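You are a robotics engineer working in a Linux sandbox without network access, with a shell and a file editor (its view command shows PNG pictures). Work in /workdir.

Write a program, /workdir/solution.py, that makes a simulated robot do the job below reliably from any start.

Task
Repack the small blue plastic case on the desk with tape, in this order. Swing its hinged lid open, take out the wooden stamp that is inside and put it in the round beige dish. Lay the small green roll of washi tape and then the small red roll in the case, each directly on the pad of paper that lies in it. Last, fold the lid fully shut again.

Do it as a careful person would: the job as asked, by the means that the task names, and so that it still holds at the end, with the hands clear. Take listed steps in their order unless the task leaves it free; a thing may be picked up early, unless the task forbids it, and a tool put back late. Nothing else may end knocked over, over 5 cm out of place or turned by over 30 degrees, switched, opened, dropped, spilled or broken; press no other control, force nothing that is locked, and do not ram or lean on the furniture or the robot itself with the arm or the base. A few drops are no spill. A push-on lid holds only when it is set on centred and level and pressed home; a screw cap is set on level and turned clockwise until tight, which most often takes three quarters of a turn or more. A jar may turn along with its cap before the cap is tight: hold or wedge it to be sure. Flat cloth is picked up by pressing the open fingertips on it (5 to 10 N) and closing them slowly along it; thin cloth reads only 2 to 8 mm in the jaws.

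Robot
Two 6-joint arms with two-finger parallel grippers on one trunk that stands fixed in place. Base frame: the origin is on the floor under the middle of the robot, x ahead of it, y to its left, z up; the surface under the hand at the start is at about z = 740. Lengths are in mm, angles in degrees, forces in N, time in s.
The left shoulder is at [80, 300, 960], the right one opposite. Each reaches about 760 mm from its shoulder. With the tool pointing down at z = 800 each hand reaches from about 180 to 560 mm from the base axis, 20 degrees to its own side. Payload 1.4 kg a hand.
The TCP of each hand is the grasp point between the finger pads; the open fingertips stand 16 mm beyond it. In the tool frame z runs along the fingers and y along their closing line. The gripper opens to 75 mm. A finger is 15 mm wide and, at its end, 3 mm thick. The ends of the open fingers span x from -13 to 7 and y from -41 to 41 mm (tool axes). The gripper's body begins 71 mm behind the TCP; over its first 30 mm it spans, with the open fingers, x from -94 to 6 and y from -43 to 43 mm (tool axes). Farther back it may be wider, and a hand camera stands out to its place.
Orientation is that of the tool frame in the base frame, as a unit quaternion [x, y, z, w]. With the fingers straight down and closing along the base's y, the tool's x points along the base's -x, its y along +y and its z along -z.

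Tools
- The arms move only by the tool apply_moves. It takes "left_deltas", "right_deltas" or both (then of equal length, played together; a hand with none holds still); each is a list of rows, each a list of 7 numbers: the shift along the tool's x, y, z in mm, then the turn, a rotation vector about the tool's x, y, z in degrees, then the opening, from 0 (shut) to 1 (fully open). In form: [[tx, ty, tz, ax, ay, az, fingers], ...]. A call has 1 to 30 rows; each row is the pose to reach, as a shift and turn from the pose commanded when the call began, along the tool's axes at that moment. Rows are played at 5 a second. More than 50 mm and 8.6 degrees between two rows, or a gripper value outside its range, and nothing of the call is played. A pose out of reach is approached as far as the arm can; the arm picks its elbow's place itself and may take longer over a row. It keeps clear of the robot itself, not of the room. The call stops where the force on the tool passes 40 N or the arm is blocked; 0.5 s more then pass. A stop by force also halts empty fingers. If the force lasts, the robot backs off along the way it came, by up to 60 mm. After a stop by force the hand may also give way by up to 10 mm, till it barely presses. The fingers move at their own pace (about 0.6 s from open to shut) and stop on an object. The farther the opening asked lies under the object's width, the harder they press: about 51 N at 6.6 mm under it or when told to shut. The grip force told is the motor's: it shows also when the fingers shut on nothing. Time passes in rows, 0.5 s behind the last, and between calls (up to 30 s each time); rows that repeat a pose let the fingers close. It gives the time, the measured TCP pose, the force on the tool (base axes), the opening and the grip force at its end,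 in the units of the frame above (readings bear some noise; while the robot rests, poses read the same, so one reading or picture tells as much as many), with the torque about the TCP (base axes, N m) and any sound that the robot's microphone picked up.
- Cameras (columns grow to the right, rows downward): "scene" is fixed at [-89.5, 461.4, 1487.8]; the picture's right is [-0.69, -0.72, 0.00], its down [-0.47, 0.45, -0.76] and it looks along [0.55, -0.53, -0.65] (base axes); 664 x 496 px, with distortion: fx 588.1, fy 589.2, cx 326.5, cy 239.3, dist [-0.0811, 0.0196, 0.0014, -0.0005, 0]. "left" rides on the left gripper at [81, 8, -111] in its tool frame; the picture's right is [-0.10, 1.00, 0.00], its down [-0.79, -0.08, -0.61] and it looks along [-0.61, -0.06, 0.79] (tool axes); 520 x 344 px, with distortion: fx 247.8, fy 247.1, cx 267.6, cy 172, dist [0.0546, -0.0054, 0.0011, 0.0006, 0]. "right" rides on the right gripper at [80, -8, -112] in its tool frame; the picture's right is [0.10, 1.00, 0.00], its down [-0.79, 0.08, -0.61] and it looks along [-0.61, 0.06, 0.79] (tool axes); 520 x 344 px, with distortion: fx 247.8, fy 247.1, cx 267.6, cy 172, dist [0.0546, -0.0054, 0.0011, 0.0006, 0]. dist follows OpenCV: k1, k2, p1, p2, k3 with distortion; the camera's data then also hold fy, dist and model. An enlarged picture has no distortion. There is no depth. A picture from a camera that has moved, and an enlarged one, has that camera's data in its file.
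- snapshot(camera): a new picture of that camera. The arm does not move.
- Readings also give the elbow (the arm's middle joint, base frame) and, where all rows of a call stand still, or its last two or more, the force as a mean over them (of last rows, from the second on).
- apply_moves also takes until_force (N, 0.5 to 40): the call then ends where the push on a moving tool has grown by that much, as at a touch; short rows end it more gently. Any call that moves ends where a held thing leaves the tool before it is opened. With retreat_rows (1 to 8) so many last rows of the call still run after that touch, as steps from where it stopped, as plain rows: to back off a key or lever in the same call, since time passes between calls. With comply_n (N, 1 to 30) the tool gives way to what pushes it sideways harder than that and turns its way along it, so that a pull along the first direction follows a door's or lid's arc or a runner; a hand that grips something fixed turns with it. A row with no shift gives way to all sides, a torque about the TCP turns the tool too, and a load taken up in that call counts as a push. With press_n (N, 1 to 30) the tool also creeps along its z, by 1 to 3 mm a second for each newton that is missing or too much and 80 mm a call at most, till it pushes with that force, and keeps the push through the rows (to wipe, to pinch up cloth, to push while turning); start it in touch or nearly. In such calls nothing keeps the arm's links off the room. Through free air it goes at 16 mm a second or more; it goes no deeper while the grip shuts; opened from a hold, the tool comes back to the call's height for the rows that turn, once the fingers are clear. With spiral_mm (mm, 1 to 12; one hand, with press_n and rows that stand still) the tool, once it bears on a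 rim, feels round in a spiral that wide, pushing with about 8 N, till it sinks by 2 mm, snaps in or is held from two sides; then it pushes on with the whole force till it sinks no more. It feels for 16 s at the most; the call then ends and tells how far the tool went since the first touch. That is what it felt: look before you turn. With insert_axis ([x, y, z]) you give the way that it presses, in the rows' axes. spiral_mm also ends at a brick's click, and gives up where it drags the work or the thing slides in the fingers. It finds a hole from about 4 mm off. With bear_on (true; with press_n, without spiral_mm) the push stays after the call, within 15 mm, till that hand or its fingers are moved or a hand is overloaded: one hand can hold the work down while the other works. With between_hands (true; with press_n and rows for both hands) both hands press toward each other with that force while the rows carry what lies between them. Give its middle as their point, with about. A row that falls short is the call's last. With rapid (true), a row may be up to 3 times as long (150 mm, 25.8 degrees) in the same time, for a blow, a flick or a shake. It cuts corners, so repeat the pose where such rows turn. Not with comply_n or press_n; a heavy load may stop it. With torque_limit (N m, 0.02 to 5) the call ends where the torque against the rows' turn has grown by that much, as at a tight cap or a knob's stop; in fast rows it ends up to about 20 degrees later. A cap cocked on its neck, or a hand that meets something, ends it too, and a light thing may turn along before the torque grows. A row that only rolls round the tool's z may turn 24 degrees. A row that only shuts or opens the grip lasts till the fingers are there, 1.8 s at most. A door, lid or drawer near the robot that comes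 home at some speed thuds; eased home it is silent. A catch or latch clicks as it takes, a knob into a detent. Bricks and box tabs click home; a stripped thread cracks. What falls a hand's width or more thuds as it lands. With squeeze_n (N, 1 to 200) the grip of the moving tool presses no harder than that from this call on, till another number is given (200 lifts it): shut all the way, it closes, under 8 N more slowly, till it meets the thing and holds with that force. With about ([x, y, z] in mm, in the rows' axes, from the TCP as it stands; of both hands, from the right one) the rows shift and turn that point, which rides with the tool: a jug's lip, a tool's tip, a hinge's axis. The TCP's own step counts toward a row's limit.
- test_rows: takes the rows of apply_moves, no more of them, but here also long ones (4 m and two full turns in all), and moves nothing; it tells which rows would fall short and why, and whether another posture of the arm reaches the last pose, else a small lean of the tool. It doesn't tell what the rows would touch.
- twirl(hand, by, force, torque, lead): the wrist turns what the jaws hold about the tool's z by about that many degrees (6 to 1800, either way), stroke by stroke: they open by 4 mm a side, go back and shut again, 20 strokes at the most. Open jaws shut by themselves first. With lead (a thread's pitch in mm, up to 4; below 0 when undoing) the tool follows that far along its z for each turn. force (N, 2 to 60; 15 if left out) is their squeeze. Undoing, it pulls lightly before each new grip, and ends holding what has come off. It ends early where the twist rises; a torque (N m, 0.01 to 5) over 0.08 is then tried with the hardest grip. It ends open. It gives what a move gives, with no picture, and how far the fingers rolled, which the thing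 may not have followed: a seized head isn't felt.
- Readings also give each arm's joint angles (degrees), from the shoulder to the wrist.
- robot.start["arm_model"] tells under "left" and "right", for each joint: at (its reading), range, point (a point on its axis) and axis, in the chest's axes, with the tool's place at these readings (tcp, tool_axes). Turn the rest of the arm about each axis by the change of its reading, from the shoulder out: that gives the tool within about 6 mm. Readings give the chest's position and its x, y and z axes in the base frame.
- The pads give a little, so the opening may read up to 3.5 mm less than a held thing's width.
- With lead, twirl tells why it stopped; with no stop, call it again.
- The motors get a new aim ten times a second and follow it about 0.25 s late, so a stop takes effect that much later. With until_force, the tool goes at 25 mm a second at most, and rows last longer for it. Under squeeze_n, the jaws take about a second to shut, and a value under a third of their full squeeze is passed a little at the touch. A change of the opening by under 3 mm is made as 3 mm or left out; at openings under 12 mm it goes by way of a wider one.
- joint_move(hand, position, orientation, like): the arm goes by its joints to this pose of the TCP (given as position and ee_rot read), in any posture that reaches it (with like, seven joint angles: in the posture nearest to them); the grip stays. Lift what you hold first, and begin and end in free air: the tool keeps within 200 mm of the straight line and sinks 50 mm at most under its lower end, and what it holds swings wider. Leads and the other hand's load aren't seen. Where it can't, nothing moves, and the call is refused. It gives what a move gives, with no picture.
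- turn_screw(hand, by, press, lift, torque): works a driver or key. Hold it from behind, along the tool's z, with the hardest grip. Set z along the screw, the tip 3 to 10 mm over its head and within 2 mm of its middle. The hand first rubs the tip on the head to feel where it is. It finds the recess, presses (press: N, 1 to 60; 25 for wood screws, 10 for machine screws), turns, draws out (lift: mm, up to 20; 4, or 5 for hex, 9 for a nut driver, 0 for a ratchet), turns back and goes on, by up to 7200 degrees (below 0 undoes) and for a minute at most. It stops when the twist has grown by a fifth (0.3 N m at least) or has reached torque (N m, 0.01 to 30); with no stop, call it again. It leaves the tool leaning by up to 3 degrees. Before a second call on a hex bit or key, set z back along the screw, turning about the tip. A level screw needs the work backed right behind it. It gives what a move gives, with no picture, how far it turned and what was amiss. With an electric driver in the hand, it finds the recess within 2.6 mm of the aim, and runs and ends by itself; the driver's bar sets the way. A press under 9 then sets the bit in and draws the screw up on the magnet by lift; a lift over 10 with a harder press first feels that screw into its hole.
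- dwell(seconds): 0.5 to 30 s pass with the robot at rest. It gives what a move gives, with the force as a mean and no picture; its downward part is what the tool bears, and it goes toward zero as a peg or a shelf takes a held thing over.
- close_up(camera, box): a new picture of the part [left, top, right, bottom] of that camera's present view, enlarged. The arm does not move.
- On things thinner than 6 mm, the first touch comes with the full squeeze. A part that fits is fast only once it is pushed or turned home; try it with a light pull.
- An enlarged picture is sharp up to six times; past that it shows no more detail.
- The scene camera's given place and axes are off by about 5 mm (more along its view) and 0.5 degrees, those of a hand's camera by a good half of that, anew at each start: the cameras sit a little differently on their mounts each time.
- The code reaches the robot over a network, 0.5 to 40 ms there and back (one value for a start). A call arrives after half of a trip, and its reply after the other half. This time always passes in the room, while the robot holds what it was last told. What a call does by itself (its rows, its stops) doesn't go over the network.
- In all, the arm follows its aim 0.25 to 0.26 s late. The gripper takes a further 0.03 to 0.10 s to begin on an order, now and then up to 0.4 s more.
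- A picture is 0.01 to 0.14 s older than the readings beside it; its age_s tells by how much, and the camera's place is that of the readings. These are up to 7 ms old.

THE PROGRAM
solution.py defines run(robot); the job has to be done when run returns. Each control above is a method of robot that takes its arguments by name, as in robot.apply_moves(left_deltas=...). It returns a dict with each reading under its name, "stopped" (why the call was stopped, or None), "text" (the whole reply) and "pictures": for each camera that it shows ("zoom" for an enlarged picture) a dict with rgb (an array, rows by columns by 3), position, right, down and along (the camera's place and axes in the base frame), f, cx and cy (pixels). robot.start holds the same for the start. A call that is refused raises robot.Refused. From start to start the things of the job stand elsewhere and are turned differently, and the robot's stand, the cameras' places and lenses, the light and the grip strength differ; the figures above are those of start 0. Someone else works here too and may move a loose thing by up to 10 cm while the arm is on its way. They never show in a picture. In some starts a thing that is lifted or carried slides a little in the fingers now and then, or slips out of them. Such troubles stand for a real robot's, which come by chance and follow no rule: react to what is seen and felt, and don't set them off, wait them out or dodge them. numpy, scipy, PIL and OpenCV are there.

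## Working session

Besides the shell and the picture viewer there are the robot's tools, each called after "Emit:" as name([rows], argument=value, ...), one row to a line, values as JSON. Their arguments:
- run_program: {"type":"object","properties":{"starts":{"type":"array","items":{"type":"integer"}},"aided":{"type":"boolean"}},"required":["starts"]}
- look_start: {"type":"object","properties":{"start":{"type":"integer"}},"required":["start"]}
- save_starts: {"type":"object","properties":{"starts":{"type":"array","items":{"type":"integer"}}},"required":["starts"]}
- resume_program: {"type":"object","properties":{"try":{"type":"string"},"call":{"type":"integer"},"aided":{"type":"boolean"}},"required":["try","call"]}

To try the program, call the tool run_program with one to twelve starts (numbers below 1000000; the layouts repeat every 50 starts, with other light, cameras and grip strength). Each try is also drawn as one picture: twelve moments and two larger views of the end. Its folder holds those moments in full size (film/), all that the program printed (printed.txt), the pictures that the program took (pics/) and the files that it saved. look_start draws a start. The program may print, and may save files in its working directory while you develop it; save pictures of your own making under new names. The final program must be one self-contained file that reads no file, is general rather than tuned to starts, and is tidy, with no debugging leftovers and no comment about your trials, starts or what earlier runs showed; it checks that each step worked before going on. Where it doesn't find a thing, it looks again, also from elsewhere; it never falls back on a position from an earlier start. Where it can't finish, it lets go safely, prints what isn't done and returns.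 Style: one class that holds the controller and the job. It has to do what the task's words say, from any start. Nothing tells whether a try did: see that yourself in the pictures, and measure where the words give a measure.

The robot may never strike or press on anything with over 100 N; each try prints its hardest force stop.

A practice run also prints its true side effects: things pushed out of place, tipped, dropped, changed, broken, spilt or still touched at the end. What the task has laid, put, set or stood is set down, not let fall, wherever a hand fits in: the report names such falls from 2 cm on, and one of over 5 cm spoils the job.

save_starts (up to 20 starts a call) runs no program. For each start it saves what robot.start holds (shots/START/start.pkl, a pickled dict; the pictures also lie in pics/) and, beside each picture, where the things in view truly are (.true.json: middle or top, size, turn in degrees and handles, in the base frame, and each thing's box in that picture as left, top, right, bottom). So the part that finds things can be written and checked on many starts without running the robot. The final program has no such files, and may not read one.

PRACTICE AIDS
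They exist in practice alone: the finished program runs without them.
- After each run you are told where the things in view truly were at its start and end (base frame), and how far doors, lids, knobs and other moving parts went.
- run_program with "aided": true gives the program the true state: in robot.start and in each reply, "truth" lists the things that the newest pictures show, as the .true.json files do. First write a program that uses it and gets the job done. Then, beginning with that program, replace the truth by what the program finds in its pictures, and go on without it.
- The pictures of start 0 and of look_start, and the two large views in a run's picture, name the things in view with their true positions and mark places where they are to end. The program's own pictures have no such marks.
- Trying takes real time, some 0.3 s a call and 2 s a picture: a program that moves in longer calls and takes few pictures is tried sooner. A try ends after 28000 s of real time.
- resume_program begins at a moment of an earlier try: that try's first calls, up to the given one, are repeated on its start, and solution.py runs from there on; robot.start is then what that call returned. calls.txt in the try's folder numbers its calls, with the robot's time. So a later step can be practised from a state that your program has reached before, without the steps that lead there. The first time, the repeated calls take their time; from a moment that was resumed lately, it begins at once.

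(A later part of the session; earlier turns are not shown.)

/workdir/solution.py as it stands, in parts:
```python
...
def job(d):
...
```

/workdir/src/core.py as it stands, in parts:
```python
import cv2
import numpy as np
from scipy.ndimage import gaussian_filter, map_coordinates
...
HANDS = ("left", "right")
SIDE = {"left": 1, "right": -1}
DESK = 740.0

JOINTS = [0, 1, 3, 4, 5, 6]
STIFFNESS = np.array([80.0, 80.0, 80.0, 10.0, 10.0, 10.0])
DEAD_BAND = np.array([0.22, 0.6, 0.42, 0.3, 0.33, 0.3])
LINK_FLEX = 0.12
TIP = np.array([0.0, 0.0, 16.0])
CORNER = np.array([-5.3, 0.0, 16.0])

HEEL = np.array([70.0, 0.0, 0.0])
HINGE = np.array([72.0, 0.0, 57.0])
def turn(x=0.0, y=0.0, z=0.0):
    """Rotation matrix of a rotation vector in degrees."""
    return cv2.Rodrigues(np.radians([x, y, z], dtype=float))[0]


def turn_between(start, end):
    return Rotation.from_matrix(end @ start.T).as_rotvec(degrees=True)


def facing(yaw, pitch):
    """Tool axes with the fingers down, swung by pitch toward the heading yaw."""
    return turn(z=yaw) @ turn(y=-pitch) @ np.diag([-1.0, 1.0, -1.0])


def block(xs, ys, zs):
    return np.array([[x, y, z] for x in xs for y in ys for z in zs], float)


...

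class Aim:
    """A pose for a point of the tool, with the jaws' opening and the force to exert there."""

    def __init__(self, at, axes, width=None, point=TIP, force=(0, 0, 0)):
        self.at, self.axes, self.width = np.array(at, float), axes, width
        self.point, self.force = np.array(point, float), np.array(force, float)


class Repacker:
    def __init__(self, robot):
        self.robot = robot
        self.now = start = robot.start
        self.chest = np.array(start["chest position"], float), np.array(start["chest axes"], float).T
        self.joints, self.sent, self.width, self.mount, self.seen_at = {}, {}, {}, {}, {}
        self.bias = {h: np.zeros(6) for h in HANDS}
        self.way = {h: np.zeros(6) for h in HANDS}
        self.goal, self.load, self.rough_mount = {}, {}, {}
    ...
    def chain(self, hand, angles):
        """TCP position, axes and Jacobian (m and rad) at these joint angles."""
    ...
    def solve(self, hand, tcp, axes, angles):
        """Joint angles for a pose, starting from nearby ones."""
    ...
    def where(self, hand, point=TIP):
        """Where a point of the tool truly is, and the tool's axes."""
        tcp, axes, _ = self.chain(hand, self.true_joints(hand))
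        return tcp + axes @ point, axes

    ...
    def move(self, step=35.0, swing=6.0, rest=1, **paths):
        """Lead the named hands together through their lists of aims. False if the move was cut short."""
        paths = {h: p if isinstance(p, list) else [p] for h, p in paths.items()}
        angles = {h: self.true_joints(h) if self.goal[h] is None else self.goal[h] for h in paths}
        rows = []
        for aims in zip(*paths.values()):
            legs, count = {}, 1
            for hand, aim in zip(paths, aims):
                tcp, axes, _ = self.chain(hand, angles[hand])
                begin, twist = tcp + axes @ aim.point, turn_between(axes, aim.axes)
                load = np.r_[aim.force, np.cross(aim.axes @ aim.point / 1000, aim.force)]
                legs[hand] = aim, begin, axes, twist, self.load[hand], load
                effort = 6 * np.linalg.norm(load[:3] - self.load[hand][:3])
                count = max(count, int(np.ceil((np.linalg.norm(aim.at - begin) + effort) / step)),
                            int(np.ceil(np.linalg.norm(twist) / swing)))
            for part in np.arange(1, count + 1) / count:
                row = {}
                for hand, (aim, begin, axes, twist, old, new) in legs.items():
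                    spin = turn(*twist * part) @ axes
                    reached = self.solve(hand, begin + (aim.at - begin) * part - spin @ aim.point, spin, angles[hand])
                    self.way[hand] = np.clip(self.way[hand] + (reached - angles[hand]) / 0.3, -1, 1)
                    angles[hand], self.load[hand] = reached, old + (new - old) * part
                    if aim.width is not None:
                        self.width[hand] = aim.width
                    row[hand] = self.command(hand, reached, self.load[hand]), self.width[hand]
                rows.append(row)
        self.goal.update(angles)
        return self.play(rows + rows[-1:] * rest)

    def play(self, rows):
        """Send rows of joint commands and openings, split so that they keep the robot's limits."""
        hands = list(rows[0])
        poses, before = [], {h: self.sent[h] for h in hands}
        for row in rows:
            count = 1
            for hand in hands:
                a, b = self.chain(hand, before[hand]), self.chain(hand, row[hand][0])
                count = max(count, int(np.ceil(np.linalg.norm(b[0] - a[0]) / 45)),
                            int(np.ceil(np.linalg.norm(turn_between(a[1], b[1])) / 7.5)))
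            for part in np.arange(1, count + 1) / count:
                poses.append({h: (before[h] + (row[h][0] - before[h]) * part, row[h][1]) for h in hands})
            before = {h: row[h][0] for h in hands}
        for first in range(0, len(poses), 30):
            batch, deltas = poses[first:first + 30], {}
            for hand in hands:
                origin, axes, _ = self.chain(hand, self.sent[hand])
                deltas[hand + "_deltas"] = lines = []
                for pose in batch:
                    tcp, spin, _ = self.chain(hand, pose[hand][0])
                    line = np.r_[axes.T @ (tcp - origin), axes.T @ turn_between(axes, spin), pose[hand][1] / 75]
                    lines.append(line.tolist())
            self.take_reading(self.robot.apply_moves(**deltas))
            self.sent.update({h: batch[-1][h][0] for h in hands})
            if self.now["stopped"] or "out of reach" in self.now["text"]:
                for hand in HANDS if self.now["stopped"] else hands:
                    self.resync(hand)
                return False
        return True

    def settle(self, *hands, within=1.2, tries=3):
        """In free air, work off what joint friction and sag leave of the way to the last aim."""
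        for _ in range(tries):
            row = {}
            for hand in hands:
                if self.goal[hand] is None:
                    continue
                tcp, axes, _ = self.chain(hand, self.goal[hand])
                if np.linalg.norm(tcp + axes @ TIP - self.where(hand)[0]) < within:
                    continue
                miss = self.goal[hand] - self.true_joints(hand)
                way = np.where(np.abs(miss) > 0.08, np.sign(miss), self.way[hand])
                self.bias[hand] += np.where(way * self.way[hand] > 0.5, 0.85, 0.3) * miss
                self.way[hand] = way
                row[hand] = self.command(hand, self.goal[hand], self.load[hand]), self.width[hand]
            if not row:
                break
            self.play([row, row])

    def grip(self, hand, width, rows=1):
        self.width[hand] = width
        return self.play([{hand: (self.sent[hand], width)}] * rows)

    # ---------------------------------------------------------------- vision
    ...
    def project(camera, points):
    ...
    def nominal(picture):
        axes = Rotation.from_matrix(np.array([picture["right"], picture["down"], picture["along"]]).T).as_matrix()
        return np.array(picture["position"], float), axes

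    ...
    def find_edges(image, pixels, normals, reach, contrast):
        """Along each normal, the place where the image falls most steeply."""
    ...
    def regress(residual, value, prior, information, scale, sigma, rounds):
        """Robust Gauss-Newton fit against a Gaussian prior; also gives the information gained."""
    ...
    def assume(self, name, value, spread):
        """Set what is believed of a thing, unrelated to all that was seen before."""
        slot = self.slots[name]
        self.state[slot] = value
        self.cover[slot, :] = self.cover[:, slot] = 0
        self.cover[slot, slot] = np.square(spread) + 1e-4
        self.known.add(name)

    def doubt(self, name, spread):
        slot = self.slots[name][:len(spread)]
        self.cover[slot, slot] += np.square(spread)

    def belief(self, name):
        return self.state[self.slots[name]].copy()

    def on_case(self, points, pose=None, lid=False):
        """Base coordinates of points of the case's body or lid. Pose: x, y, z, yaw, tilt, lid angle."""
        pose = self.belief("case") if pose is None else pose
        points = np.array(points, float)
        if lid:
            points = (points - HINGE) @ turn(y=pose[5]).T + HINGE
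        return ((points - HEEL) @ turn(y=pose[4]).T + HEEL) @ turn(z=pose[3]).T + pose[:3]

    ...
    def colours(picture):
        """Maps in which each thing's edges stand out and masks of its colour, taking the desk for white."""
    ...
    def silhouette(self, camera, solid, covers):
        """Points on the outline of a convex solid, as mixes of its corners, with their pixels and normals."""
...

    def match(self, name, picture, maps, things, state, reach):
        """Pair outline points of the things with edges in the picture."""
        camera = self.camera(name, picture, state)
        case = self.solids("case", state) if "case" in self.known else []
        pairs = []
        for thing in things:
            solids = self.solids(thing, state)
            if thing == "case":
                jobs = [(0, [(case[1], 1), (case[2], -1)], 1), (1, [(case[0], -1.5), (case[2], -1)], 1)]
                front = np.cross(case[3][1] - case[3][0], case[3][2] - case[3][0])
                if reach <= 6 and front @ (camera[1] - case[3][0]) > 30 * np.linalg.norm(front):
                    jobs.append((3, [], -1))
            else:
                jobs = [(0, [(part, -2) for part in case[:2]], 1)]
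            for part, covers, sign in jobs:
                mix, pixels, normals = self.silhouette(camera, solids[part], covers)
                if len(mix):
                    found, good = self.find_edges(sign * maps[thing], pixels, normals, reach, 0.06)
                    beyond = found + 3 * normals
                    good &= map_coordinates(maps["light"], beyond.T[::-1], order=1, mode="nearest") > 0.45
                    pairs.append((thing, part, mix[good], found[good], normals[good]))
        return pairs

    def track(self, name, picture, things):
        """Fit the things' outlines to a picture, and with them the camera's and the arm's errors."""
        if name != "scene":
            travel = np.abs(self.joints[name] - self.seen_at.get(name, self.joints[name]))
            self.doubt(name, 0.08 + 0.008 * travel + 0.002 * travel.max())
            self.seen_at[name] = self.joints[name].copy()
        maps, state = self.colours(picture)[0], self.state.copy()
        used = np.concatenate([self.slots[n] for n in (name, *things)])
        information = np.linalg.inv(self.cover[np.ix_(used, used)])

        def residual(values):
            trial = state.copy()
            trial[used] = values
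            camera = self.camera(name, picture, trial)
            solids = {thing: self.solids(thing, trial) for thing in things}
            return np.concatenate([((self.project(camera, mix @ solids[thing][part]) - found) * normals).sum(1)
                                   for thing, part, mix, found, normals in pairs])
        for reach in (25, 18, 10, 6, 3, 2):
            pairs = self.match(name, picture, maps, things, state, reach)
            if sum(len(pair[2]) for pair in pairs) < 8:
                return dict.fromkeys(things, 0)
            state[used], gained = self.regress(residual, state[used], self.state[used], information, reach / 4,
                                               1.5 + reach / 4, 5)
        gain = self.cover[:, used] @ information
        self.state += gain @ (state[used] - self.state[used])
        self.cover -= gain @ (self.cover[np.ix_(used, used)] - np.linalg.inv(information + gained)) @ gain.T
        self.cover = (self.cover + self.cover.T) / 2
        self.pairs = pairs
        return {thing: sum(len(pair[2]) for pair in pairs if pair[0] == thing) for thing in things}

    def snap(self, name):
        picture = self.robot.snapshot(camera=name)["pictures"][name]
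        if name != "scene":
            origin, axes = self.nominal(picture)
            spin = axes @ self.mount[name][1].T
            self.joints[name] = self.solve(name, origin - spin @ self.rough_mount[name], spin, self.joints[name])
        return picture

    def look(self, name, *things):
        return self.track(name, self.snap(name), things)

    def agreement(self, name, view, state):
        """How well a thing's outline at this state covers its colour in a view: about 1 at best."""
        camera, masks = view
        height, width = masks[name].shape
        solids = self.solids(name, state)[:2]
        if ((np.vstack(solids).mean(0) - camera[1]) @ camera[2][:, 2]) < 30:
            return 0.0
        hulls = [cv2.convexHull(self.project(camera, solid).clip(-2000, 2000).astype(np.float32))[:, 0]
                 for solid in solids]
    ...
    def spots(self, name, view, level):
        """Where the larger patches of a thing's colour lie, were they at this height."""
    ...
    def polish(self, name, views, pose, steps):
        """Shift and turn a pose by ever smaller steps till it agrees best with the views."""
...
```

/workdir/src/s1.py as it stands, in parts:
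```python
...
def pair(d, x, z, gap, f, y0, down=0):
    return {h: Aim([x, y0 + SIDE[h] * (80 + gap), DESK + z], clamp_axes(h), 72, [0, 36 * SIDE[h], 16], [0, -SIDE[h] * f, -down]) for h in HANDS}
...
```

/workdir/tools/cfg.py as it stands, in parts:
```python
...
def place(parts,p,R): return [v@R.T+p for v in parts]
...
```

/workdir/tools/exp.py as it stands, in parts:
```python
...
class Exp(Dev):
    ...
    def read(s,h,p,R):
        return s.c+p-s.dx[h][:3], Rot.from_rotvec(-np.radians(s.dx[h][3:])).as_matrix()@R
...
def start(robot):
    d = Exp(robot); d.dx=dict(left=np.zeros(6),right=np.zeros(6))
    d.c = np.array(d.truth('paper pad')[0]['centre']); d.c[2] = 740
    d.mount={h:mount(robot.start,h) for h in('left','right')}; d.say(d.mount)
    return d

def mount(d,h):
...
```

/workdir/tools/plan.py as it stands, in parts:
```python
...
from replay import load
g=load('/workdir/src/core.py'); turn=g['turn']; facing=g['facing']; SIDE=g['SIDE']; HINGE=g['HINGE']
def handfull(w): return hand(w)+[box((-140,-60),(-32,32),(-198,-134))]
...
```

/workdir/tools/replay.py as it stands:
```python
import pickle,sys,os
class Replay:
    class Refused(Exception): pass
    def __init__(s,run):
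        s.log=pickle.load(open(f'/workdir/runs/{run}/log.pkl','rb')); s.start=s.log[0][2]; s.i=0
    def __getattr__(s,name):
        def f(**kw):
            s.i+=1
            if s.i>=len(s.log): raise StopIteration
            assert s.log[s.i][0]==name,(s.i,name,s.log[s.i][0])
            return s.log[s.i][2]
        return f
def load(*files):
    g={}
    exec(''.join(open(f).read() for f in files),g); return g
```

```bash
cd /workdir && python3 - <<'EOF'
s=open('src/core.py').read()
s=s.replace("import cv2\n","from collections import namedtuple\n\nimport cv2\n",1)
a=s.index("class Aim:"); b=s.index("class Repacker")
s=s[:a]+'''# A pose for a point of the tool, with the jaws' opening (mm) and the force to exert there.
Aim = namedtuple("Aim", "at axes width point force", defaults=(None, TIP, np.zeros(3)))


'''+s[b:]
s=s.replace("DEAD_BAND = np.array([0.22, 0.6, 0.42, 0.3, 0.33, 0.3])","DEAD_BAND = np.array([0.2, 0.7, 0.48, 0.33, 0.35, 0.3])")
s=s.replace("""        rows = []
        for aims in zip(*paths.values()):""","""        rows = []
        for aims in zip(*paths.values()):""")
s=s.replace("""                    self.way[hand] = np.clip(self.way[hand] + (reached - angles[hand]) / 0.3, -1, 1)
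""","""                    self.way[hand] = np.clip(self.way[hand] + (reached - angles[hand]) / 0.3, -1, 1)
                    self.bias[hand] *= np.exp(-np.abs(reached - angles[hand]) / 3)
""")
s=s.replace("def play(self, rows):","def play(self, rows, **options):").replace("self.robot.apply_moves(**deltas)","self.robot.apply_moves(**deltas, **options)")
s=s.replace("def settle(self, *hands, within=1.2, tries=3):","def settle(self, *hands, within=1.8, tries=3):")
s=s.replace("np.where(way * self.way[hand] > 0.5, 0.85, 0.3) * miss","np.where(way * self.way[hand] > 0.5, 0.7, 0.1) * miss")
s=s.replace("""    def grip(self, hand, width, rows=1):
        self.width[hand] = width
        return self.play([{hand: (self.sent[hand], width)}] * rows)
""","""    def grip(self, hand, width, rows=1, **options):
        self.width[hand] = width
        return self.play([{hand: (self.sent[hand], width)}] * rows, **options)

    def go(self, **how):
        \"\"\"A move that has to arrive.\"\"\"
        if not self.move(**how):
            raise RuntimeError(self.now["stopped"] or "a pose was out of reach")

    def leeway(self, hand, aim):
        \"\"\"Degrees by which the joints keep within their ranges at an aim; below zero if it is out of reach.\"\"\"
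        model, tcp = self.robot.start["arm_model"][hand], aim.at - aim.axes @ aim.point
        angles = self.solve(hand, tcp, aim.axes, np.array(model["at"])[JOINTS])
        at, axes, _ = self.chain(hand, angles)
        if np.linalg.norm(at - tcp) + np.linalg.norm(turn_between(axes, aim.axes)) > 1:
            return -99.0
        low, high = np.array(model["range"])[JOINTS].T
        return min((angles - low - [0, 0, 20, 0, 0, 0]).min(), (high - angles).min())
""")
a=s.index("    def track("); b=s.index("    def snap(")
s=s[:a]+'''    def track(self, name, picture, thing, guess):
        """Fit a thing's outline to a picture, and with it the camera's and the arm's errors. Gives the points used."""
        maps, state = self.colours(picture)[0], self.state.copy()
        state[self.slots[thing]] = guess
        used = np.r_[self.slots[name], self.slots[thing]]
        information = np.linalg.inv(self.cover[np.ix_(used, used)])

        def residual(values):
            trial = state.copy()
            trial[used] = values
            camera, solids = self.camera(name, picture, trial), self.solids(thing, trial)
            return np.concatenate([((self.project(camera, mix @ solids[part]) - found) * normals).sum(1)
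                                   for part, mix, found, normals in pairs])
        for reach in (14, 10, 6, 4, 3, 2):
            pairs = self.match(name, picture, maps, thing, state, reach)
            if sum(len(pair[1]) for pair in pairs) < 8:
                return 0
            state[used], gained = self.regress(residual, state[used], self.state[used], information, reach / 4,
                                               1.5 + reach / 4, 5)
        gain = self.cover[:, used] @ information
        self.state += gain @ (state[used] - self.state[used])
        self.cover -= gain @ (self.cover[np.ix_(used, used)] - np.linalg.inv(information + gained)) @ gain.T
        self.cover = (self.cover + self.cover.T) / 2
        return sum(len(pair[1]) for pair in pairs)

'''+s[b:]
a=s.index("    def match("); b=s.index("    def track(")
s=s[:a]+'''    def match(self, name, picture, maps, thing, state, reach):
        """Pair outline points of a thing with edges in the picture."""
        camera, solids = self.camera(name, picture, state), self.solids(thing, state)
        jobs, pairs = [(0, [], 1)], []
        if thing == "case":
            lid, body, tab, label = solids
            jobs = [(0, [(body, 1), (tab, -1)], 1), (1, [(lid, -1.5), (tab, -1)], 1)]
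            front = np.cross(label[1] - label[0], label[2] - label[0])
            if reach <= 6 and front @ (camera[1] - label[0]) > 30 * np.linalg.norm(front):
                jobs.append((3, [], -1))
        for part, covers, sign in jobs:
            mix, pixels, normals = self.silhouette(camera, solids[part], covers)
            if len(mix):
                found, good = self.find_edges(sign * maps[thing], pixels, normals, reach, 0.06)
                beyond = (found + 3 * normals).T[::-1]
                good &= map_coordinates(maps["light"], beyond, order=1, mode="nearest") > 0.45
                if thing != "case":
                    good &= map_coordinates(maps["case"], beyond, order=1, mode="nearest") < 0.15
                pairs.append((part, mix[good], found[good], normals[good]))
        return pairs

'''+s[b:]
a=s.index("    def snap("); b=s.index("    def agreement(")
s=s[:a]+'''    def snap(self, name):
        """A new picture. An arm's errors are the less certain the farther it has moved since its last one."""
        picture = self.robot.snapshot(camera=name)["pictures"][name]
        if name != "scene":
            origin, axes = self.nominal(picture)
            spin = axes @ self.mount[name][1].T
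            self.joints[name] = self.solve(name, origin - spin @ self.rough_mount[name], spin, self.joints[name])
            travel = np.abs(self.joints[name] - self.seen_at.get(name, self.joints[name]))
            self.doubt(name, 0.08 + 0.008 * travel + 0.002 * travel.max())
            self.seen_at[name] = self.joints[name].copy()
        return picture

    def view(self, name, picture):
        return self.camera(name, picture, self.state), self.colours(picture)[1]

'''+s[b:]
s+='''
    def search(self, name, views, postures):
        """The pose in which a thing agrees best with the views, and its agreement with the best of them."""
        guesses = [self.belief(name)] if name in self.known else []
        for posture in postures:
            state = self.state.copy()
            state[self.slots[name]] = posture
            middle = np.vstack(self.solids(name, state)[:2]).mean(0)
            for view in views:
                for spot in self.spots(name, view, middle[2]):
                    guesses.append(posture + np.pad((spot - middle)[:2], (0, len(posture) - 2)))
        steps = {"case": [24, 24, 0, 12, 0, 0], "stamp": [10, 10, 0, 24]}.get(name, [12, 12, 0, 0])
        results = [self.polish(name, views, guess, steps) for guess in guesses]
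        results = [(total - 0.05 * (index > 0), best, pose) for index, ((total, best), pose) in enumerate(results)
                   if name == "case" or abs(self.ground(name, pose) - pose[2]) < 8]
        return max(results, key=lambda result: result[0], default=(0, 0, None))[:0:-1]

    def ground(self, name, spot):
        """Height of what a thing rests on at this place."""
        if "case" in self.known and name != "dish":
            case = self.belief("case")
            if (np.abs((spot[:2] - case[:2]) @ turn(z=case[3])[:2, :2]) < [70, 80]).all():
                return DESK + PAD
        return DESK

    def postures(self, name):
        """The ways in which a thing may rest, as poses at the base's origin."""
        if name != "case":
            levels = (DESK,) if name == "dish" or not self.lid_is_up() else (DESK, DESK + PAD)
            return [np.array([0, 0, level, 0.0]) for level in levels]
        yaw, _, lid = self.belief("case")[3:]
        return [np.array([0, 0, DESK, yaw, tilt, lid]) for tilt in ((0,) if lid > 45 else (0, 90))]

    def lid_is_up(self):
        return self.belief("case")[5] > 45

    def adopt(self, name, pose):
        spread = {"case": [25, 25, 0.3, 10, 1.5 if pose[-2] > 45 else 0, 4 if pose[-1] > 45 else 1],
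                  "stamp": [25, 25, 1, 20]}.get(name, [25, 25, 0.3, 0])
        self.assume(name, pose, spread)

    def see(self, camera, name):
        """Measure a thing in a new picture, wherever it shows in it. False if it doesn't show well."""
        picture = self.snap(camera)
        pose, score = self.search(name, [self.view(camera, picture)], self.postures(name))
        if score < 0.3:
            return False
        before = self.state.copy(), self.cover.copy(), set(self.known)
        slack = 12 + 10 * np.sqrt(self.cover[self.slots[camera][3], self.slots[camera][3]])
        if name not in self.known or np.linalg.norm((pose - self.belief(name))[:3]) > slack \\
                or name == "case" and abs(pose[4] - self.belief(name)[4]) > 45:
            self.adopt(name, pose)
        self.doubt(name, [1.0, 1.0, 0, 0.5])
        count = self.track(camera, picture, name, pose)
        score = self.agreement(name, self.view(camera, picture), self.state)
        if count >= (50 if name == "case" else 14) and score > 0.4:
            return True
        self.state, self.cover, self.known = before
        return False

    def spy(self, name):
        """Find a thing roughly with all the cameras as they stand."""
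        views = [self.view(camera, self.snap(camera)) for camera in ("scene", *HANDS)]
        pose, score = self.search(name, views, self.postures(name))
        if score > 0.35:
            self.adopt(name, pose)
        return score > 0.35
'''
s=s.replace("DESK = 740.0\n","DESK = 740.0\nPAD = 16.0\n")
s=s.replace("""

# A pose for a point""","""

def hand_outline(width):
    \"\"\"Points over the hull of a hand, in the tool frame.\"\"\"
    parts = [block((-94, 6), (-43, 43), (-71, -101)), block((-140, -8), (-32, 32), (-134, -200)),
             np.array([[x, y, z] for x, z in ((98, -98), (64, -124), (114, -119), (80, -145)) for y in (-30, 30)])]
    for side in (1, -1):
        parts.append(np.array([[-5, 3, 16], [6, 3, 16], [0, 32, -58], [-86, 32, -58]]) * [1, side, 1]
                     + [0, side * width / 2, 0])
    return np.vstack([(part + (part[:, None] - part) * share).reshape(-1, 3)
                      for part in parts for share in (0.125, 0.25, 0.375, 0.5)])


# A pose for a point""")
open('src/core.py','w').write(s)
EOF
cat > src/job.py <<'EOF'

    # -------------------------------------------------------------- the room

    def room(self, aim):
        """How far a hand at this aim keeps from the case, the robot's stand and the clutter round the work."""
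        points = (hand_outline(aim.width) - aim.point) @ aim.axes.T + aim.at
        case = self.belief("case")
        body = (points - case[:3]) @ turn(z=case[3])
        lid = (body - HINGE) @ turn(y=case[5]) + HINGE
        work = points - self.anchor[:3]

        def gap(spots, low, high):
            beyond = np.maximum(np.subtract(low, spots), spots - high)
            return (np.linalg.norm(np.maximum(beyond, 0), axis=1) + np.minimum(beyond.max(1), 0)).min()
        gaps = [gap(lid, (-78, -80, 56), (70, 80, 60)), DEPTH - work[:, 0].max(), points[:, 0].min() - STAND,
                work[:, 1].min() + BREADTH]
        for axis, half in ((0, 70), (1, 80)):
            for sign in (1, -1):
                low, high = np.array([-70.0, -80, 0]), np.array([70.0, 80, 56])
                low[axis], high[axis] = sign * (half - 1) - 1, sign * (half - 1) + 1
                gaps.append(gap(body, low, high))
        return min(gaps)

    def approach(self, hand, spot, pitch, width, headings):
        """The aim at a spot, among these headings, that is in easy reach and leaves most room."""
        shoulder = self.chest[0] + self.chest[1] @ self.robot.start["arm_model"][hand]["point"][0]
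        natural = np.degrees(np.arctan2(*(spot - shoulder)[1::-1]))

        def worth(heading):
            aim = Aim(spot, facing(heading, pitch), width, TCP)
            return min(self.room(aim), 22) + 2 * min(self.leeway(hand, aim), 8) - 0.03 * abs(heading - natural)
        aim = Aim(spot, facing(max(headings, key=worth), pitch), width, TCP)
        if self.room(aim) < 0 or self.leeway(hand, aim) < 1:
            raise RuntimeError("there is no room to reach in")
        return aim

    def park(self, hand):
        at = self.on_case([-70, 265 * SIDE[hand], 170], self.anchor)
        self.go(**{hand: Aim(np.maximum(at, [360, -999, 0]), facing(0, 12), 75)})

    # -------------------------------------------------------------- the case

    @staticmethod
    def clamp(*stages):
        """Paths on which the inner pads of both hands' lower fingers act as one wide gripper.

        A stage: the middle between the pads, heading, pitch, gap to the case, squeeze and lift (N a hand).
        """
        paths = {hand: [] for hand in HANDS}
        for middle, yaw, pitch, gap, squeeze, lift in stages:
            for hand, side in SIDE.items():
                spin = turn(z=yaw)
                axes = spin @ turn(y=-pitch) @ turn(x=-45 * side) @ facing(0, 5)
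                paths[hand].append(Aim(middle + spin @ [0, side * (80 + gap), 0], axes, 75,
                                       np.array([0, 37.5 * side, 16]), spin @ [0, -side * squeeze, lift]))
        return paths

    def measure_case(self):
        """Look at the case with both hands from where they are, and with every camera if neither sees it."""
        seen = [self.see(hand, "case") for hand in HANDS]
        if not any(seen) and not self.spy("case"):
            raise RuntimeError("the case is not to be seen")
        return all(seen)

    def take_case(self, grip):
        """Bring both hands beside the case, measure it and clamp it at this point of its own frame."""
        for _ in range(4):
            middle, yaw = self.on_case(grip), self.belief("case")[3]
            above = turn(z=yaw) @ [0, 0, 20] if self.belief("case")[4] > 45 else turn(z=yaw) @ [-30, 0, 55]
            self.go(**self.clamp((middle + above, yaw, 0, 45, 0, 0)), rest=2)
            if self.measure_case() and np.linalg.norm(self.on_case(grip) - middle) < 20:
                break
        middle, yaw = self.on_case(grip), self.belief("case")[3]
        self.go(**self.clamp((middle + [0, 0, 15], yaw, 0, 14, 0, 0), (middle, yaw, 0, 9, 0, 0)), step=15)
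        self.settle(*HANDS, within=2.5)
        self.go(**self.clamp((middle, yaw, 0, 0, 0, 0)), step=4, rest=0)
        self.go(**self.clamp((middle, yaw, 0, 0, SQUEEZE, 0)), step=10)
        return middle, yaw

    def leave_case(self, middle, yaw, away):
        for _ in range(3):
            if self.move(**self.clamp((middle + [0, 0, 3], yaw, 0, 0, 0, 0), (middle + [0, 0, 12], yaw, 0, 15, 0, 0),
                                      (middle + away, yaw, 0, 45, 0, 0)), step=12, rest=2):
                break

    def stand_case(self):
        """Stand the case on its back, where a press from above holds it against the pull on the catch."""
        middle, yaw = self.take_case([-44, 0, 24])
        if self.home is None:
            self.home = self.belief("case")
        spot = np.array([max(self.anchor[0] - 70, 350), middle[1], DESK + 115])
        lifted = [(middle + turn(z=yaw) @ way, yaw, 0, 0, SQUEEZE, 0.7) for way in ([-6, 0, 46], [-16, 0, 81])]
        if self.move(**self.clamp(*lifted, (spot + [-15, 0, 20], 0, 0, 0, SQUEEZE, 1.3)), step=8):
            self.move(**self.clamp((spot + [-15, 0, 3], 0, 0, 0, SQUEEZE, 0), (spot, 0, 0, 0, SQUEEZE, -1)), step=5)
        self.leave_case(spot, 0, [0, 0, 20])
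        self.adopt("case", [spot[0] - 94, spot[1], DESK, 0, 90, 0])
        self.measure_case()

    def pry(self, foot, push):
        """Press one fingertip on the standing case's top and spread the other against the lid's tab."""
        hand = self.lid_hand()
        side, width = SIDE[hand], 47 - foot
        self.park(HANDS[hand == "left"])

        def aim(height, spread=0, force=(0, 0, 0), place=foot):
            spin = turn(z=self.belief("case")[3])
            axes = spin @ turn(y=-np.degrees(3.6 / (width + 3))) @ facing(-90 * side, 0)
            return Aim(self.on_case([-70 - height, 0, place]), axes, width + spread,
                       np.array([0, -side * ((width + spread) / 2 + 3), 16]), spin @ force)
        beside = Aim(self.on_case([-125, 110 * side, 30]), facing(-90 * side, 30))
        self.go(**{hand: [beside, aim(45, 40, place=5)]}, rest=2)
        self.see(hand, "case")
        self.go(**{hand: aim(16)}, step=15, rest=2)
        self.see(hand, "case")
        self.go(**{hand: aim(11)}, step=15)
        self.settle(hand, within=1.3)
        self.go(**{hand: aim(0)}, step=4, rest=0)
        jacobian = self.chain(hand, self.joints[hand])[2][:3]
        give = 1000 * jacobian @ (jacobian / STIFFNESS).T
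        force = np.array([push, 0, -min(33, PRESS_REACH / np.linalg.norm(give @ [push / 25, 0, -1]))])
        if self.move(**{hand: [aim(0, 0, force * [0, 0, 0.5]), aim(0, 0, force)]}, step=12, rest=2):
            for spread in (3, 6, 9, 12):
                if not self.move(**{hand: aim(0, spread, force)}):
                    break
        spread = self.width[hand] - width
        self.move(**{hand: [aim(0, spread), aim(15, spread), aim(45, 40, place=5)]}, step=15, rest=2)
        self.doubt("case", [3, 3, 0, 2])
        self.see(hand, "case")
        self.gauge_lid(hand)
        self.go(**{hand: beside._replace(at=self.on_case([-125, 140 * side, 30]))})

    def lay_case(self):
        """Carry the standing case back, land its rear edge on a shallow slope and lower it about that edge."""
        middle, yaw = self.take_case([-44, 0, 36])
        bench = self.home.copy()
        bench[0] = min(bench[0] - 5, max(bench[0] - 30, 480))
        stages = [(middle + [0, 0, 20], yaw, 0, 0, SQUEEZE, 1.3)]
        for x, z, pitch, lift in ((28, 130, 18, 1.3), (-5, 116, 10, 1.2), (-41, 98, 5, 1), (-41, 65, 0, 0.8),
                                  (-41, 38, 0, 0)):
            stages.append((self.on_case([x, 0, z], bench), bench[3], pitch, 0, SQUEEZE, lift))
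        self.move(**self.clamp(*stages), step=8)
        self.leave_case(stages[-1][0], bench[3], turn(z=bench[3]) @ [-30, 0, 45])
        self.adopt("case", [*bench[:4], 0, self.belief("case")[5]])
        self.measure_case()

    def release_catch(self):
        pries = iter(((29, 2), (22, 4), (22, 5.5), (26, 5), (20, 6)))
        for _ in range(12):
            standing, ajar = self.belief("case")[4:] > (45, AJAR / 2)
            if standing and not ajar:
                effort = next(pries, None)
                if effort is None:
                    break
                self.pry(*effort)
            elif standing:
                self.lay_case()
            elif ajar:
                return
            else:
                self.stand_case()
        raise RuntimeError("the lid's catch does not let go")

    # --------------------------------------------------------------- the lid

    def lid_hand(self):
        return "right" if self.belief("case")[1] < 40 else "left"

    def cage(self, hand, angle, width=30):
        """The aim with the lid's tab loosely between the open jaws."""
        pose = np.r_[self.belief("case")[:5], angle]
        slope = np.interp(angle, (20, 75, 110), (48, 55, 72))
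        axes = turn(z=pose[3]) @ turn(y=slope - 90) @ facing(-90 * SIDE[hand], 5)
        return Aim(self.on_case([-76, 0, 57.5], pose, True), axes, width, TCP)

    def swing(self, hand, start, end):
        angles = np.linspace(start, end, int(abs(end - start) / 8) + 2)[1:]
        self.go(**{hand: [self.cage(hand, angle) for angle in angles]}, step=11)

    def lookout(self, hand):
        """Look down into the case from in front of its raised lid."""
        side, yaw = SIDE[hand], self.belief("case")[3]
        self.go(**{hand: Aim(self.on_case([-55, 25 * side, 135]), facing(yaw - 25 * side, 14), 75)}, rest=2)

    def raise_lid(self):
        hand = self.lid_hand()
        self.park(HANDS[hand == "left"])
        axes, lower = self.cage(hand, 0).axes, np.array([0, -25 * SIDE[hand], 16])
        self.go(**{hand: [Aim(self.on_case([-100, 40 * SIDE[hand], 115]), axes, 60),
                          Aim(self.on_case([-84, 0, 68]), axes, 60)]}, rest=2)
        self.see(hand, "case")
        axes = self.cage(hand, 0).axes
        self.go(**{hand: Aim(self.on_case([-83, 0, 43]), axes, 50, lower)}, step=15)
        self.settle(hand, within=2.5)
        self.go(**{hand: [Aim(self.on_case([-70, 0, height]), axes, 50, lower) for height in (43, 70)]}, step=4, rest=0)
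        self.go(**{hand: self.cage(hand, 22)}, step=8, rest=0)
        self.swing(hand, 22, WIDE)
        self.swing(hand, WIDE, UPRIGHT - 3)
        wide = self.cage(hand, UPRIGHT - 1, 56)
        self.go(**{hand: [wide, wide._replace(at=wide.at - 45 * wide.axes[:, 2])]}, step=8)
        self.go(**{hand: Aim(self.on_case([-30, 15 * SIDE[hand], 225]), facing(-40 * SIDE[hand], 20), 75)})
        self.adopt("case", [*self.belief("case")[:5], UPRIGHT])
        self.lookout(hand)
        self.see(hand, "case")
        self.park(hand)

    def lower_lid(self):
        hand = self.lid_hand()
        self.lookout(hand)
        self.doubt("case", [2, 2, 0, 1, 0, 3])
        self.see(hand, "case")
        angle = self.belief("case")[5]
        wide = self.cage(hand, angle, 56)
        self.go(**{hand: [Aim(self.on_case([-30, 15 * SIDE[hand], 225]), facing(-40 * SIDE[hand], 20), 56),
                          wide._replace(at=wide.at - 45 * wide.axes[:, 2])]})
        self.go(**{hand: wide}, step=8)
        self.go(**{hand: self.cage(hand, angle)})
        self.swing(hand, angle, 14)
        low = self.cage(hand, 6, 38)
        self.go(**{hand: [low, low._replace(at=low.at - 35 * low.axes[:, 2])]}, step=6)
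        self.adopt("case", [*self.belief("case")[:5], AJAR])

    def press_lid(self):
        hand = self.lid_hand()
        side = SIDE[hand]

        def aim(height, force=0.0):
            return Aim(self.on_case([-56, 0, height]), facing(self.belief("case")[3] - 25 * side, 10), 20,
                       force=np.array([0, 0, -force]))
        self.go(**{hand: aim(95)}, rest=2)
        self.see(hand, "case")
        self.go(**{hand: aim(62)}, step=6, rest=0)
        for force in (6, 11, 16, 21, 25):
            if not self.move(**{hand: aim(60, force)}, step=12, rest=2) or "click" in self.now["text"]:
                break
        self.move(**{hand: [aim(62), aim(90)]}, step=15)
        self.go(**{hand: Aim(self.on_case([-70, 105 * side, 100]), self.clamp((0, 0, 0, 0, 0, 0))[hand][0].axes, 75)}, rest=2)
        self.see(hand, "case")
        self.gauge_lid(hand)
        self.park(hand)

    # ------------------------------------------------------ stamp and rolls

    def grasp(self, hand, name):
        """The aim at which the open jaws stand round a thing."""
        pose = self.belief(name)
        if name == "stamp":
            yaw = (pose[3] + 90) % 180 - 90
            spot = pose[:3] + turn(z=yaw) @ [-9, 0, 21]
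            return self.approach(hand, spot, 42, 56, [yaw])
        return self.approach(hand, pose[:3] + [0, 0, 17], 38, 70, np.arange(-30, 91, 10) * -SIDE[hand])

    @staticmethod
    def above(aim, back, up):
        return aim._replace(at=aim.at - back * aim.axes[:, 2] + [0, 0, up])

    def travel(self, hand, aim, width=None):
        """Go to an aim at a safe height, by way of the lane in front of the raised lid."""
        at, axes = self.where(hand, TCP)
        level, lane = max(DESK + 100, aim.at[2]), self.belief("case")[0] - 10
        path = [Aim([*at[:2], max(at[2], level)], axes, width, TCP)]
        if abs(at[1] - aim.at[1]) > 60:
            path += [Aim([min(at[0], lane), at[1], level], axes, width, TCP),
                     Aim([min(aim.at[0], lane), aim.at[1], level], aim.axes, width, TCP)]
        return self.move(**{hand: path + [aim._replace(at=[*aim.at[:2], level], width=width), aim._replace(width=width)]},
                         step=25, rest=2)

    def pick(self, hand, name):
        for _ in range(4):
            aim = self.grasp(hand, name)
            self.travel(hand, self.above(aim, 35, 45 if name == "stamp" else 25), 75)
            if not self.see(hand, name):
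                raise RuntimeError(f"the {name} is not where it was")
            if np.linalg.norm(self.grasp(hand, name).at - aim.at) < 20:
                break
        aim = self.grasp(hand, name)
        self.go(**{hand: self.above(aim, 12, 18)}, step=15, rest=2)
        self.see(hand, name)
        aim = self.grasp(hand, name)
        self.go(**{hand: self.above(aim, 0, 12)}, step=10)
        self.settle(hand, within=2.5)
        self.go(**{hand: aim}, step=5)
        self.grip(hand, 0, 3, squeeze_n=15)
        return aim

    def put(self, hand, aim):
        self.go(**{hand: self.above(aim, 0, 14)._replace(width=None)}, step=12)
        self.settle(hand, within=2.5)
        self.go(**{hand: aim._replace(width=None, force=np.array([0, 0, -1.0]))}, step=4, rest=2)
        self.grip(hand, aim.width, 3)
        self.go(**{hand: self.above(aim, 8, 25)}, step=8, rest=0)
        self.go(**{hand: self.above(aim, 30, 65)}, step=20, rest=2)

    def stow_stamp(self):
        hand = "left"
        self.spy("dish")
        self.lookout(hand)
        self.see(hand, "case")
        self.see(hand, "stamp")
        held = self.pick(hand, "stamp")
        hold = held.axes.T @ (self.belief("stamp")[:3] - held.at)

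        def target():
            aim = self.approach(hand, self.belief("dish")[:3] + [0, 0, 25], 42, 52, np.arange(-60, 61, 10))
            return aim._replace(at=self.belief("dish")[:3] + [0, 0, 4] - aim.axes @ hold)
        self.travel(hand, self.above(target(), 30, 55))
        self.see(hand, "dish")
        self.go(**{hand: self.above(target(), 0, 45)._replace(width=None)}, step=15)
        self.see(hand, "dish")
        self.put(hand, target())
        self.see(hand, "dish")
        self.park(hand)

    def stow_roll(self, name, place):
        hand = "right"
        self.spy(name)
        self.pick(hand, name)

        def target():
            return self.approach(hand, self.on_case([2, place, PAD + 17]), 38, 60, self.belief("case")[3] + np.array([70, 80, 90]))
        self.travel(hand, self.above(target(), 30, 60))
        self.see(hand, "case")
        self.go(**{hand: self.above(target(), 0, 45)._replace(width=None)}, step=15)
        self.put(hand, target())
        self.adopt(name, [*self.on_case([2, place, PAD]), 0])
        self.lookout(hand)
        self.see(hand, "case")
        self.see(hand, name)
        self.park(hand)

    # --------------------------------------------------------------- the job

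    def survey(self):
        self.spy("case")
        self.anchor, self.home = self.belief("case"), None
        for hand, side in SIDE.items():
            yaw = self.belief("case")[3]
            self.go(**{hand: Aim(self.on_case([-105, 55 * side, 120]), facing(yaw - 15 * side, 25), 75)}, rest=2)
            self.see(hand, "case")
            self.go(**{hand: Aim(self.on_case([-70, 125 * side, 110]), self.clamp((0, yaw, 0, 0, 0, 0))[hand][0].axes, 75)}, rest=2)
            self.see(hand, "case")
        self.anchor = self.belief("case")

    def run(self):
        self.survey()
        self.release_catch()
        self.raise_lid()
        self.stow_stamp()
        self.stow_roll("green", 29)
        self.stow_roll("red", -29)
        self.lower_lid()
        self.press_lid()
EOF
python3 - <<'EOF'
s=open('/workdir/src/core.py').read()
s=s.replace("CORNER = np.array([-5.3, 0.0, 16.0])\n","TCP = np.zeros(3)\n")
s=s.replace("HEEL = np.array","DEPTH, BREADTH, STAND = 152.0, 470.0, 175.0\nSQUEEZE, PRESS_REACH = 8.0, 90.0\nAJAR, UPRIGHT, WIDE = 2.6, 93.0, 106.0\n\nHEEL = np.array",1)
open('/workdir/src/core.py','w').write(s)
EOF
cat > src/dev.py <<'EOF'

import pickle as _pk, os as _os, traceback as _tb
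np.set_printoptions(precision=1, suppress=True, linewidth=220)
class Spy:
    def __init__(s, robot): s.r = robot; s.start = robot.start; s.Refused = getattr(robot, 'Refused', Exception); s.log = [('start', {}, robot.start)]; s.n = 0; s.truth = robot.start.get('truth', [])
    def __getattr__(s, name):
        f = getattr(s.r, name)
        def g(**kw):
            s.n += 1; rep = f(**kw); s.log.append((name, kw, rep))
            return rep
        return g
def say(*a): print(*a, file=open('out.txt', 'a'))
TRUE = dict(case='project case', dish='sorting dish', green='washi tape', red='washi tape', stamp='rubber stamp')
class Dev(Repacker):
    def __init__(s, robot): s.pairs = []; super().__init__(Spy(robot))
    def true(s, name):
        for _, _, rep in s.robot.log[::-1]:
            L = [t for t in rep.get('truth', []) if t['name'].endswith(name)]
            if L: return L
        return []
    def truth(s, name):
        b = s.belief(name)
        if name == 'case':
            t = s.true('case lid')
            if not t: return ''
            t = t[0]; return f"dpiv {s.on_case(HINGE) - t['pivot']} dtab {s.on_case([-76, 0, 58], lid=True) - t['handles'][0]} lid {t['now']}"
        T = sorted(s.true(TRUE[name]), key=lambda t: np.linalg.norm(b[:2] - t['centre'][:2]))
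        return f"d {b[:3] - [*T[0]['centre'][:2], T[0]['foot_top_z'][0]]} yaw {T[0]['yaw']} tilt {T[0]['tilt']}" if T else ''
    def play(s, rows, **o):
        ok = super().play(rows, **o); r = s.now
        extra = [l for l in r['text'].split('\n') if not l.split(':')[0].startswith(('left', 'right', 'chest', 't')) or l.startswith('the ')]
        for h in rows[0]:
            g = '' if s.goal[h] is None else s.where(h, np.zeros(3))[0] - s.chain(h, s.goal[h])[0]
            defl = np.linalg.norm(s.chain(h, s.sent[h])[0] - s.chain(h, s.joints[h])[0])
            say(f"  #{s.robot.n} {r['t']} {h[0]} tcp", s.where(h, TCP)[0], 'err', g, f'defl {defl:.0f} F', r[h + '_force'], 'w', r[h + '_width'], r[h + '_grip_force'], *([] if ok else ['STOP']), *['!!' + e for e in extra])
        return ok
    def snap(s, name): s.picture = super().snap(name); return s.picture
    def match(s, *a): s.pairs = super().match(*a); return s.pairs
    def track(s, *a): s.count = super().track(*a); return s.count
    def search(s, *a): s.found = super().search(*a); return s.found
    def see(s, cam, name):
        s.pairs = []; s.count = -1; ok = super().see(cam, name); p = s.picture; sc = 1.5
        im = cv2.resize(p['rgb'][:, :, ::-1], None, fx=sc, fy=sc, interpolation=cv2.INTER_CUBIC); c = s.camera(cam, p, s.state)
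        for so in s.solids(name, s.state):
            for a in s.silhouette(c, so, [])[1]: cv2.circle(im, tuple(((a + .5) * sc).astype(int)), 1, (255, 0, 255), -1)
        for q in s.pairs:
            for a in q[2]: cv2.circle(im, tuple(((a + .5) * sc).astype(int)), 1, (0, 255, 255), -1)
        cv2.imwrite(f'v{s.robot.n:03d}_{cam}_{name}.jpg', im)
        say(f'#{s.robot.n} see {cam[0]} {name}', 'ok' if ok else 'FAIL', f'{s.found[1]:.2f}>{s.agreement(name, s.view(cam, p), s.state):.2f} n{s.count}', s.belief(name), s.truth(name))
        return ok
    def spy(s, name):
        ok = super().spy(name); say(f'#{s.robot.n} spy {name}', 'ok' if ok else 'FAIL', f'{s.found[1]:.2f}', s.belief(name), s.truth(name)); return ok
    def save(s): _pk.dump(s.robot.log, open('log.pkl', 'wb'))
    if not hasattr(Repacker, 'gauge_lid'):
        def gauge_lid(s, hand): s.state[s.slots['case'][5]] = s.true('case lid')[0]['now']
def _traced(name):
    def f(s, *a, **k):
        say('==', name, *[x for x in a if isinstance(x, (str, int, float))]); return getattr(Repacker, name)(s, *a, **k)
    return f
for _n in 'stand_case pry lay_case raise_lid lower_lid press_lid pick put stow_stamp stow_roll let_go hunt'.split():
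    if hasattr(Repacker, _n): setattr(Dev, _n, _traced(_n))
def run(robot):
    d = Dev(robot)
    try: d.run()
    except Exception: say(_tb.format_exc()[-700:])
    finally: d.save()
EOF
cat src/core.py src/job.py src/dev.py > solution.py; python3 -c "import solution"; cat > /tmp/e.py <<'EOF'
import sys,pickle; sys.path.insert(0,'/workdir/tools')
from replay import load
import numpy as np
g=load('/workdir/src/core.py','/workdir/src/job.py'); globals().update(g)
L=pickle.load(open('/workdir/tools/layouts.pkl','rb'))
class R: pass
r=R(); r.start=pickle.load(open('/workdir/shots/0/start.pkl','rb')); d=Repacker(r)
def hd(a): return np.degrees(np.arctan2(a.axes[1,2],a.axes[0,2]))
def t(h,f):
    try: a=f(); return f'{hd(a):.0f}/{d.room(a):.0f}/{d.leeway(h,a):.0f}'
    except RuntimeError: return 'NONE'
seen=set()
for i,c,dish,rolls in L:
    d.anchor=np.array([*c,740,0,0,0.]); x=min(c[0]-5,max(c[0]-30,480))+3; d.assume('case',[x,c[1],740,0,0,93],[1]*6); o=[]
    o.append('dish '+t('left',lambda:d.approach('left',np.array([*(np.array(c)+dish[0]),765.])-[9,0,0],42,52,np.arange(-60,61,10))))
    for p in rolls:
        d.assume('red',[*(np.array(c)+p),740,0],[1]*4); o.append(f'{p} '+t('right',lambda:d.grasp('right','red')))
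    if tuple(c) not in seen:
        seen.add(tuple(c)); d.assume('stamp',[x+41,c[1],756,0],[1]*4); o.append('stamp '+t('left',lambda:d.grasp('left','stamp')))
        for y in(29,-29): o.append('put '+t('right',lambda:d.approach('right',d.on_case([2,y,33]),38,60,[70,80,90])))
        h=d.lid_hand(); o.append('cage '+' '.join(f'{d.leeway(h,d.cage(h,a)):.0f}' for a in(0,93,106)))
    print(i,c,' '.join(o))
EOF
python3 /tmp/e.py
```

```text
0 [410, 20] dish -10/27/20 (-53, -164) 30/26/27 (112, -266) 0/8/62 stamp 0/18/61 put 90/8/59 put 90/8/57 cage 53 26 -99
1 [460, 20] dish -10/79/31 (-70, -283) 10/49/27 (75, -243) 10/34/66 stamp 0/18/63 put 90/8/55 put 90/8/55 cage 56 -99 -99
2 [410, 20] dish -20/41/37 (-100, -293) 60/21/22 (51, -136) 80/25/55
3 [460, 20] dish -20/42/27 (-50, -253) 10/69/33 (29, -187) 20/49/57
4 [510, -30] dish -20/38/61 (-37, -243) 0/96/47 (59, -363) -10/35/71 stamp 0/18/55 put 90/8/55 put 90/8/53 cage 58 3 -99
5 [460, 70] dish -20/22/18 (-35, -145) 70/26/59 (-100, -255) 30/29/24 stamp 0/18/67 put 90/8/42 put 90/8/56 cage 45 35 -99
6 [510, -30] dish -20/38/48 (44, -176) 10/26/73 (-100, -239) 10/69/31
7 [460, -30] dish 30/25/19 (-40, -292) 0/82/34 (102, -291) 0/18/73 stamp 0/18/61 put 90/8/56 put 90/8/54 cage 54 24 -99
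8 [460, -30] dish -20/80/34 (-37, -224) 10/82/35 (63, -381) 0/22/66
9 [460, 70] dish 0/49/22 (50, -170) 30/32/70 (-44, -177) 30/40/45
10 [460, 20] dish -20/53/32 (14, -162) 20/25/55 (49, -336) 0/67/57
11 [460, 20] dish -10/52/36 (-40, -280) 10/79/34 (104, -283) 0/16/73
12 [460, 70] dish 0/71/51 (-20, -242) 20/101/44 (62, -366) 0/37/60
13 [460, 20] dish -20/49/37 (-43, -204) 20/65/37 (36, -379) 0/24/55
14 [460, 20] dish -10/64/42 (-114, -234) 40/27/21 (56, -213) 10/53/62
15 [410, 20] dish -10/60/30 (-112, -248) 70/39/21 (21, -210) 20/71/40
16 [460, -30] dish -20/66/47 (-48, -214) 10/71/33 (-15, -294) 0/107/40
17 [460, -30] dish -20/42/38 (24, -139) 80/28/51 (81, -370) -10/28/69
18 [460, 70] dish 0/67/44 (-27, -126) 90/24/54 (95, -214) 0/25/70
19 [510, 20] dish -10/51/45 (-40, -207) 20/68/50 (108, -203) 0/12/55 stamp 0/18/64 put 90/8/45 put 90/8/55 cage 58 -99 -99
20 [510, 20] dish -20/54/33 (-61, -141) 70/23/59 (111, -328) 0/9/60
21 [460, -30] dish -20/95/38 (-50, -287) 0/72/31 (75, -130) 90/10/39
22 [460, 20] dish -10/51/37 (-85, -276) 10/34/23 (36, -140) 80/29/54
23 [410, 20] dish -50/31/19 (18, -169) 20/32/43 (3, -252) 10/72/33
24 [510, 20] dish 10/71/29 (-72, -152) 60/28/54 (5, -254) 10/104/60
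25 [460, 20] dish -10/73/30 (-64, -195) 20/57/33 (96, -250) 0/24/73
26 [460, -30] dish -30/27/20 (31, -185) 10/40/54 (68, -275) 0/52/62
27 [510, 70] dish 0/80/36 (-64, -145) 70/27/62 (-16, -239) 20/99/58 stamp 0/18/68 put 90/8/30 put 90/8/47 cage 49 26 -99
28 [460, 70] dish 0/28/17 (46, -163) 30/27/69 (71, -365) 0/38/63
29 [460, 20] dish -10/60/44 (-114, -249) 40/27/21 (64, -240) 10/45/63
```

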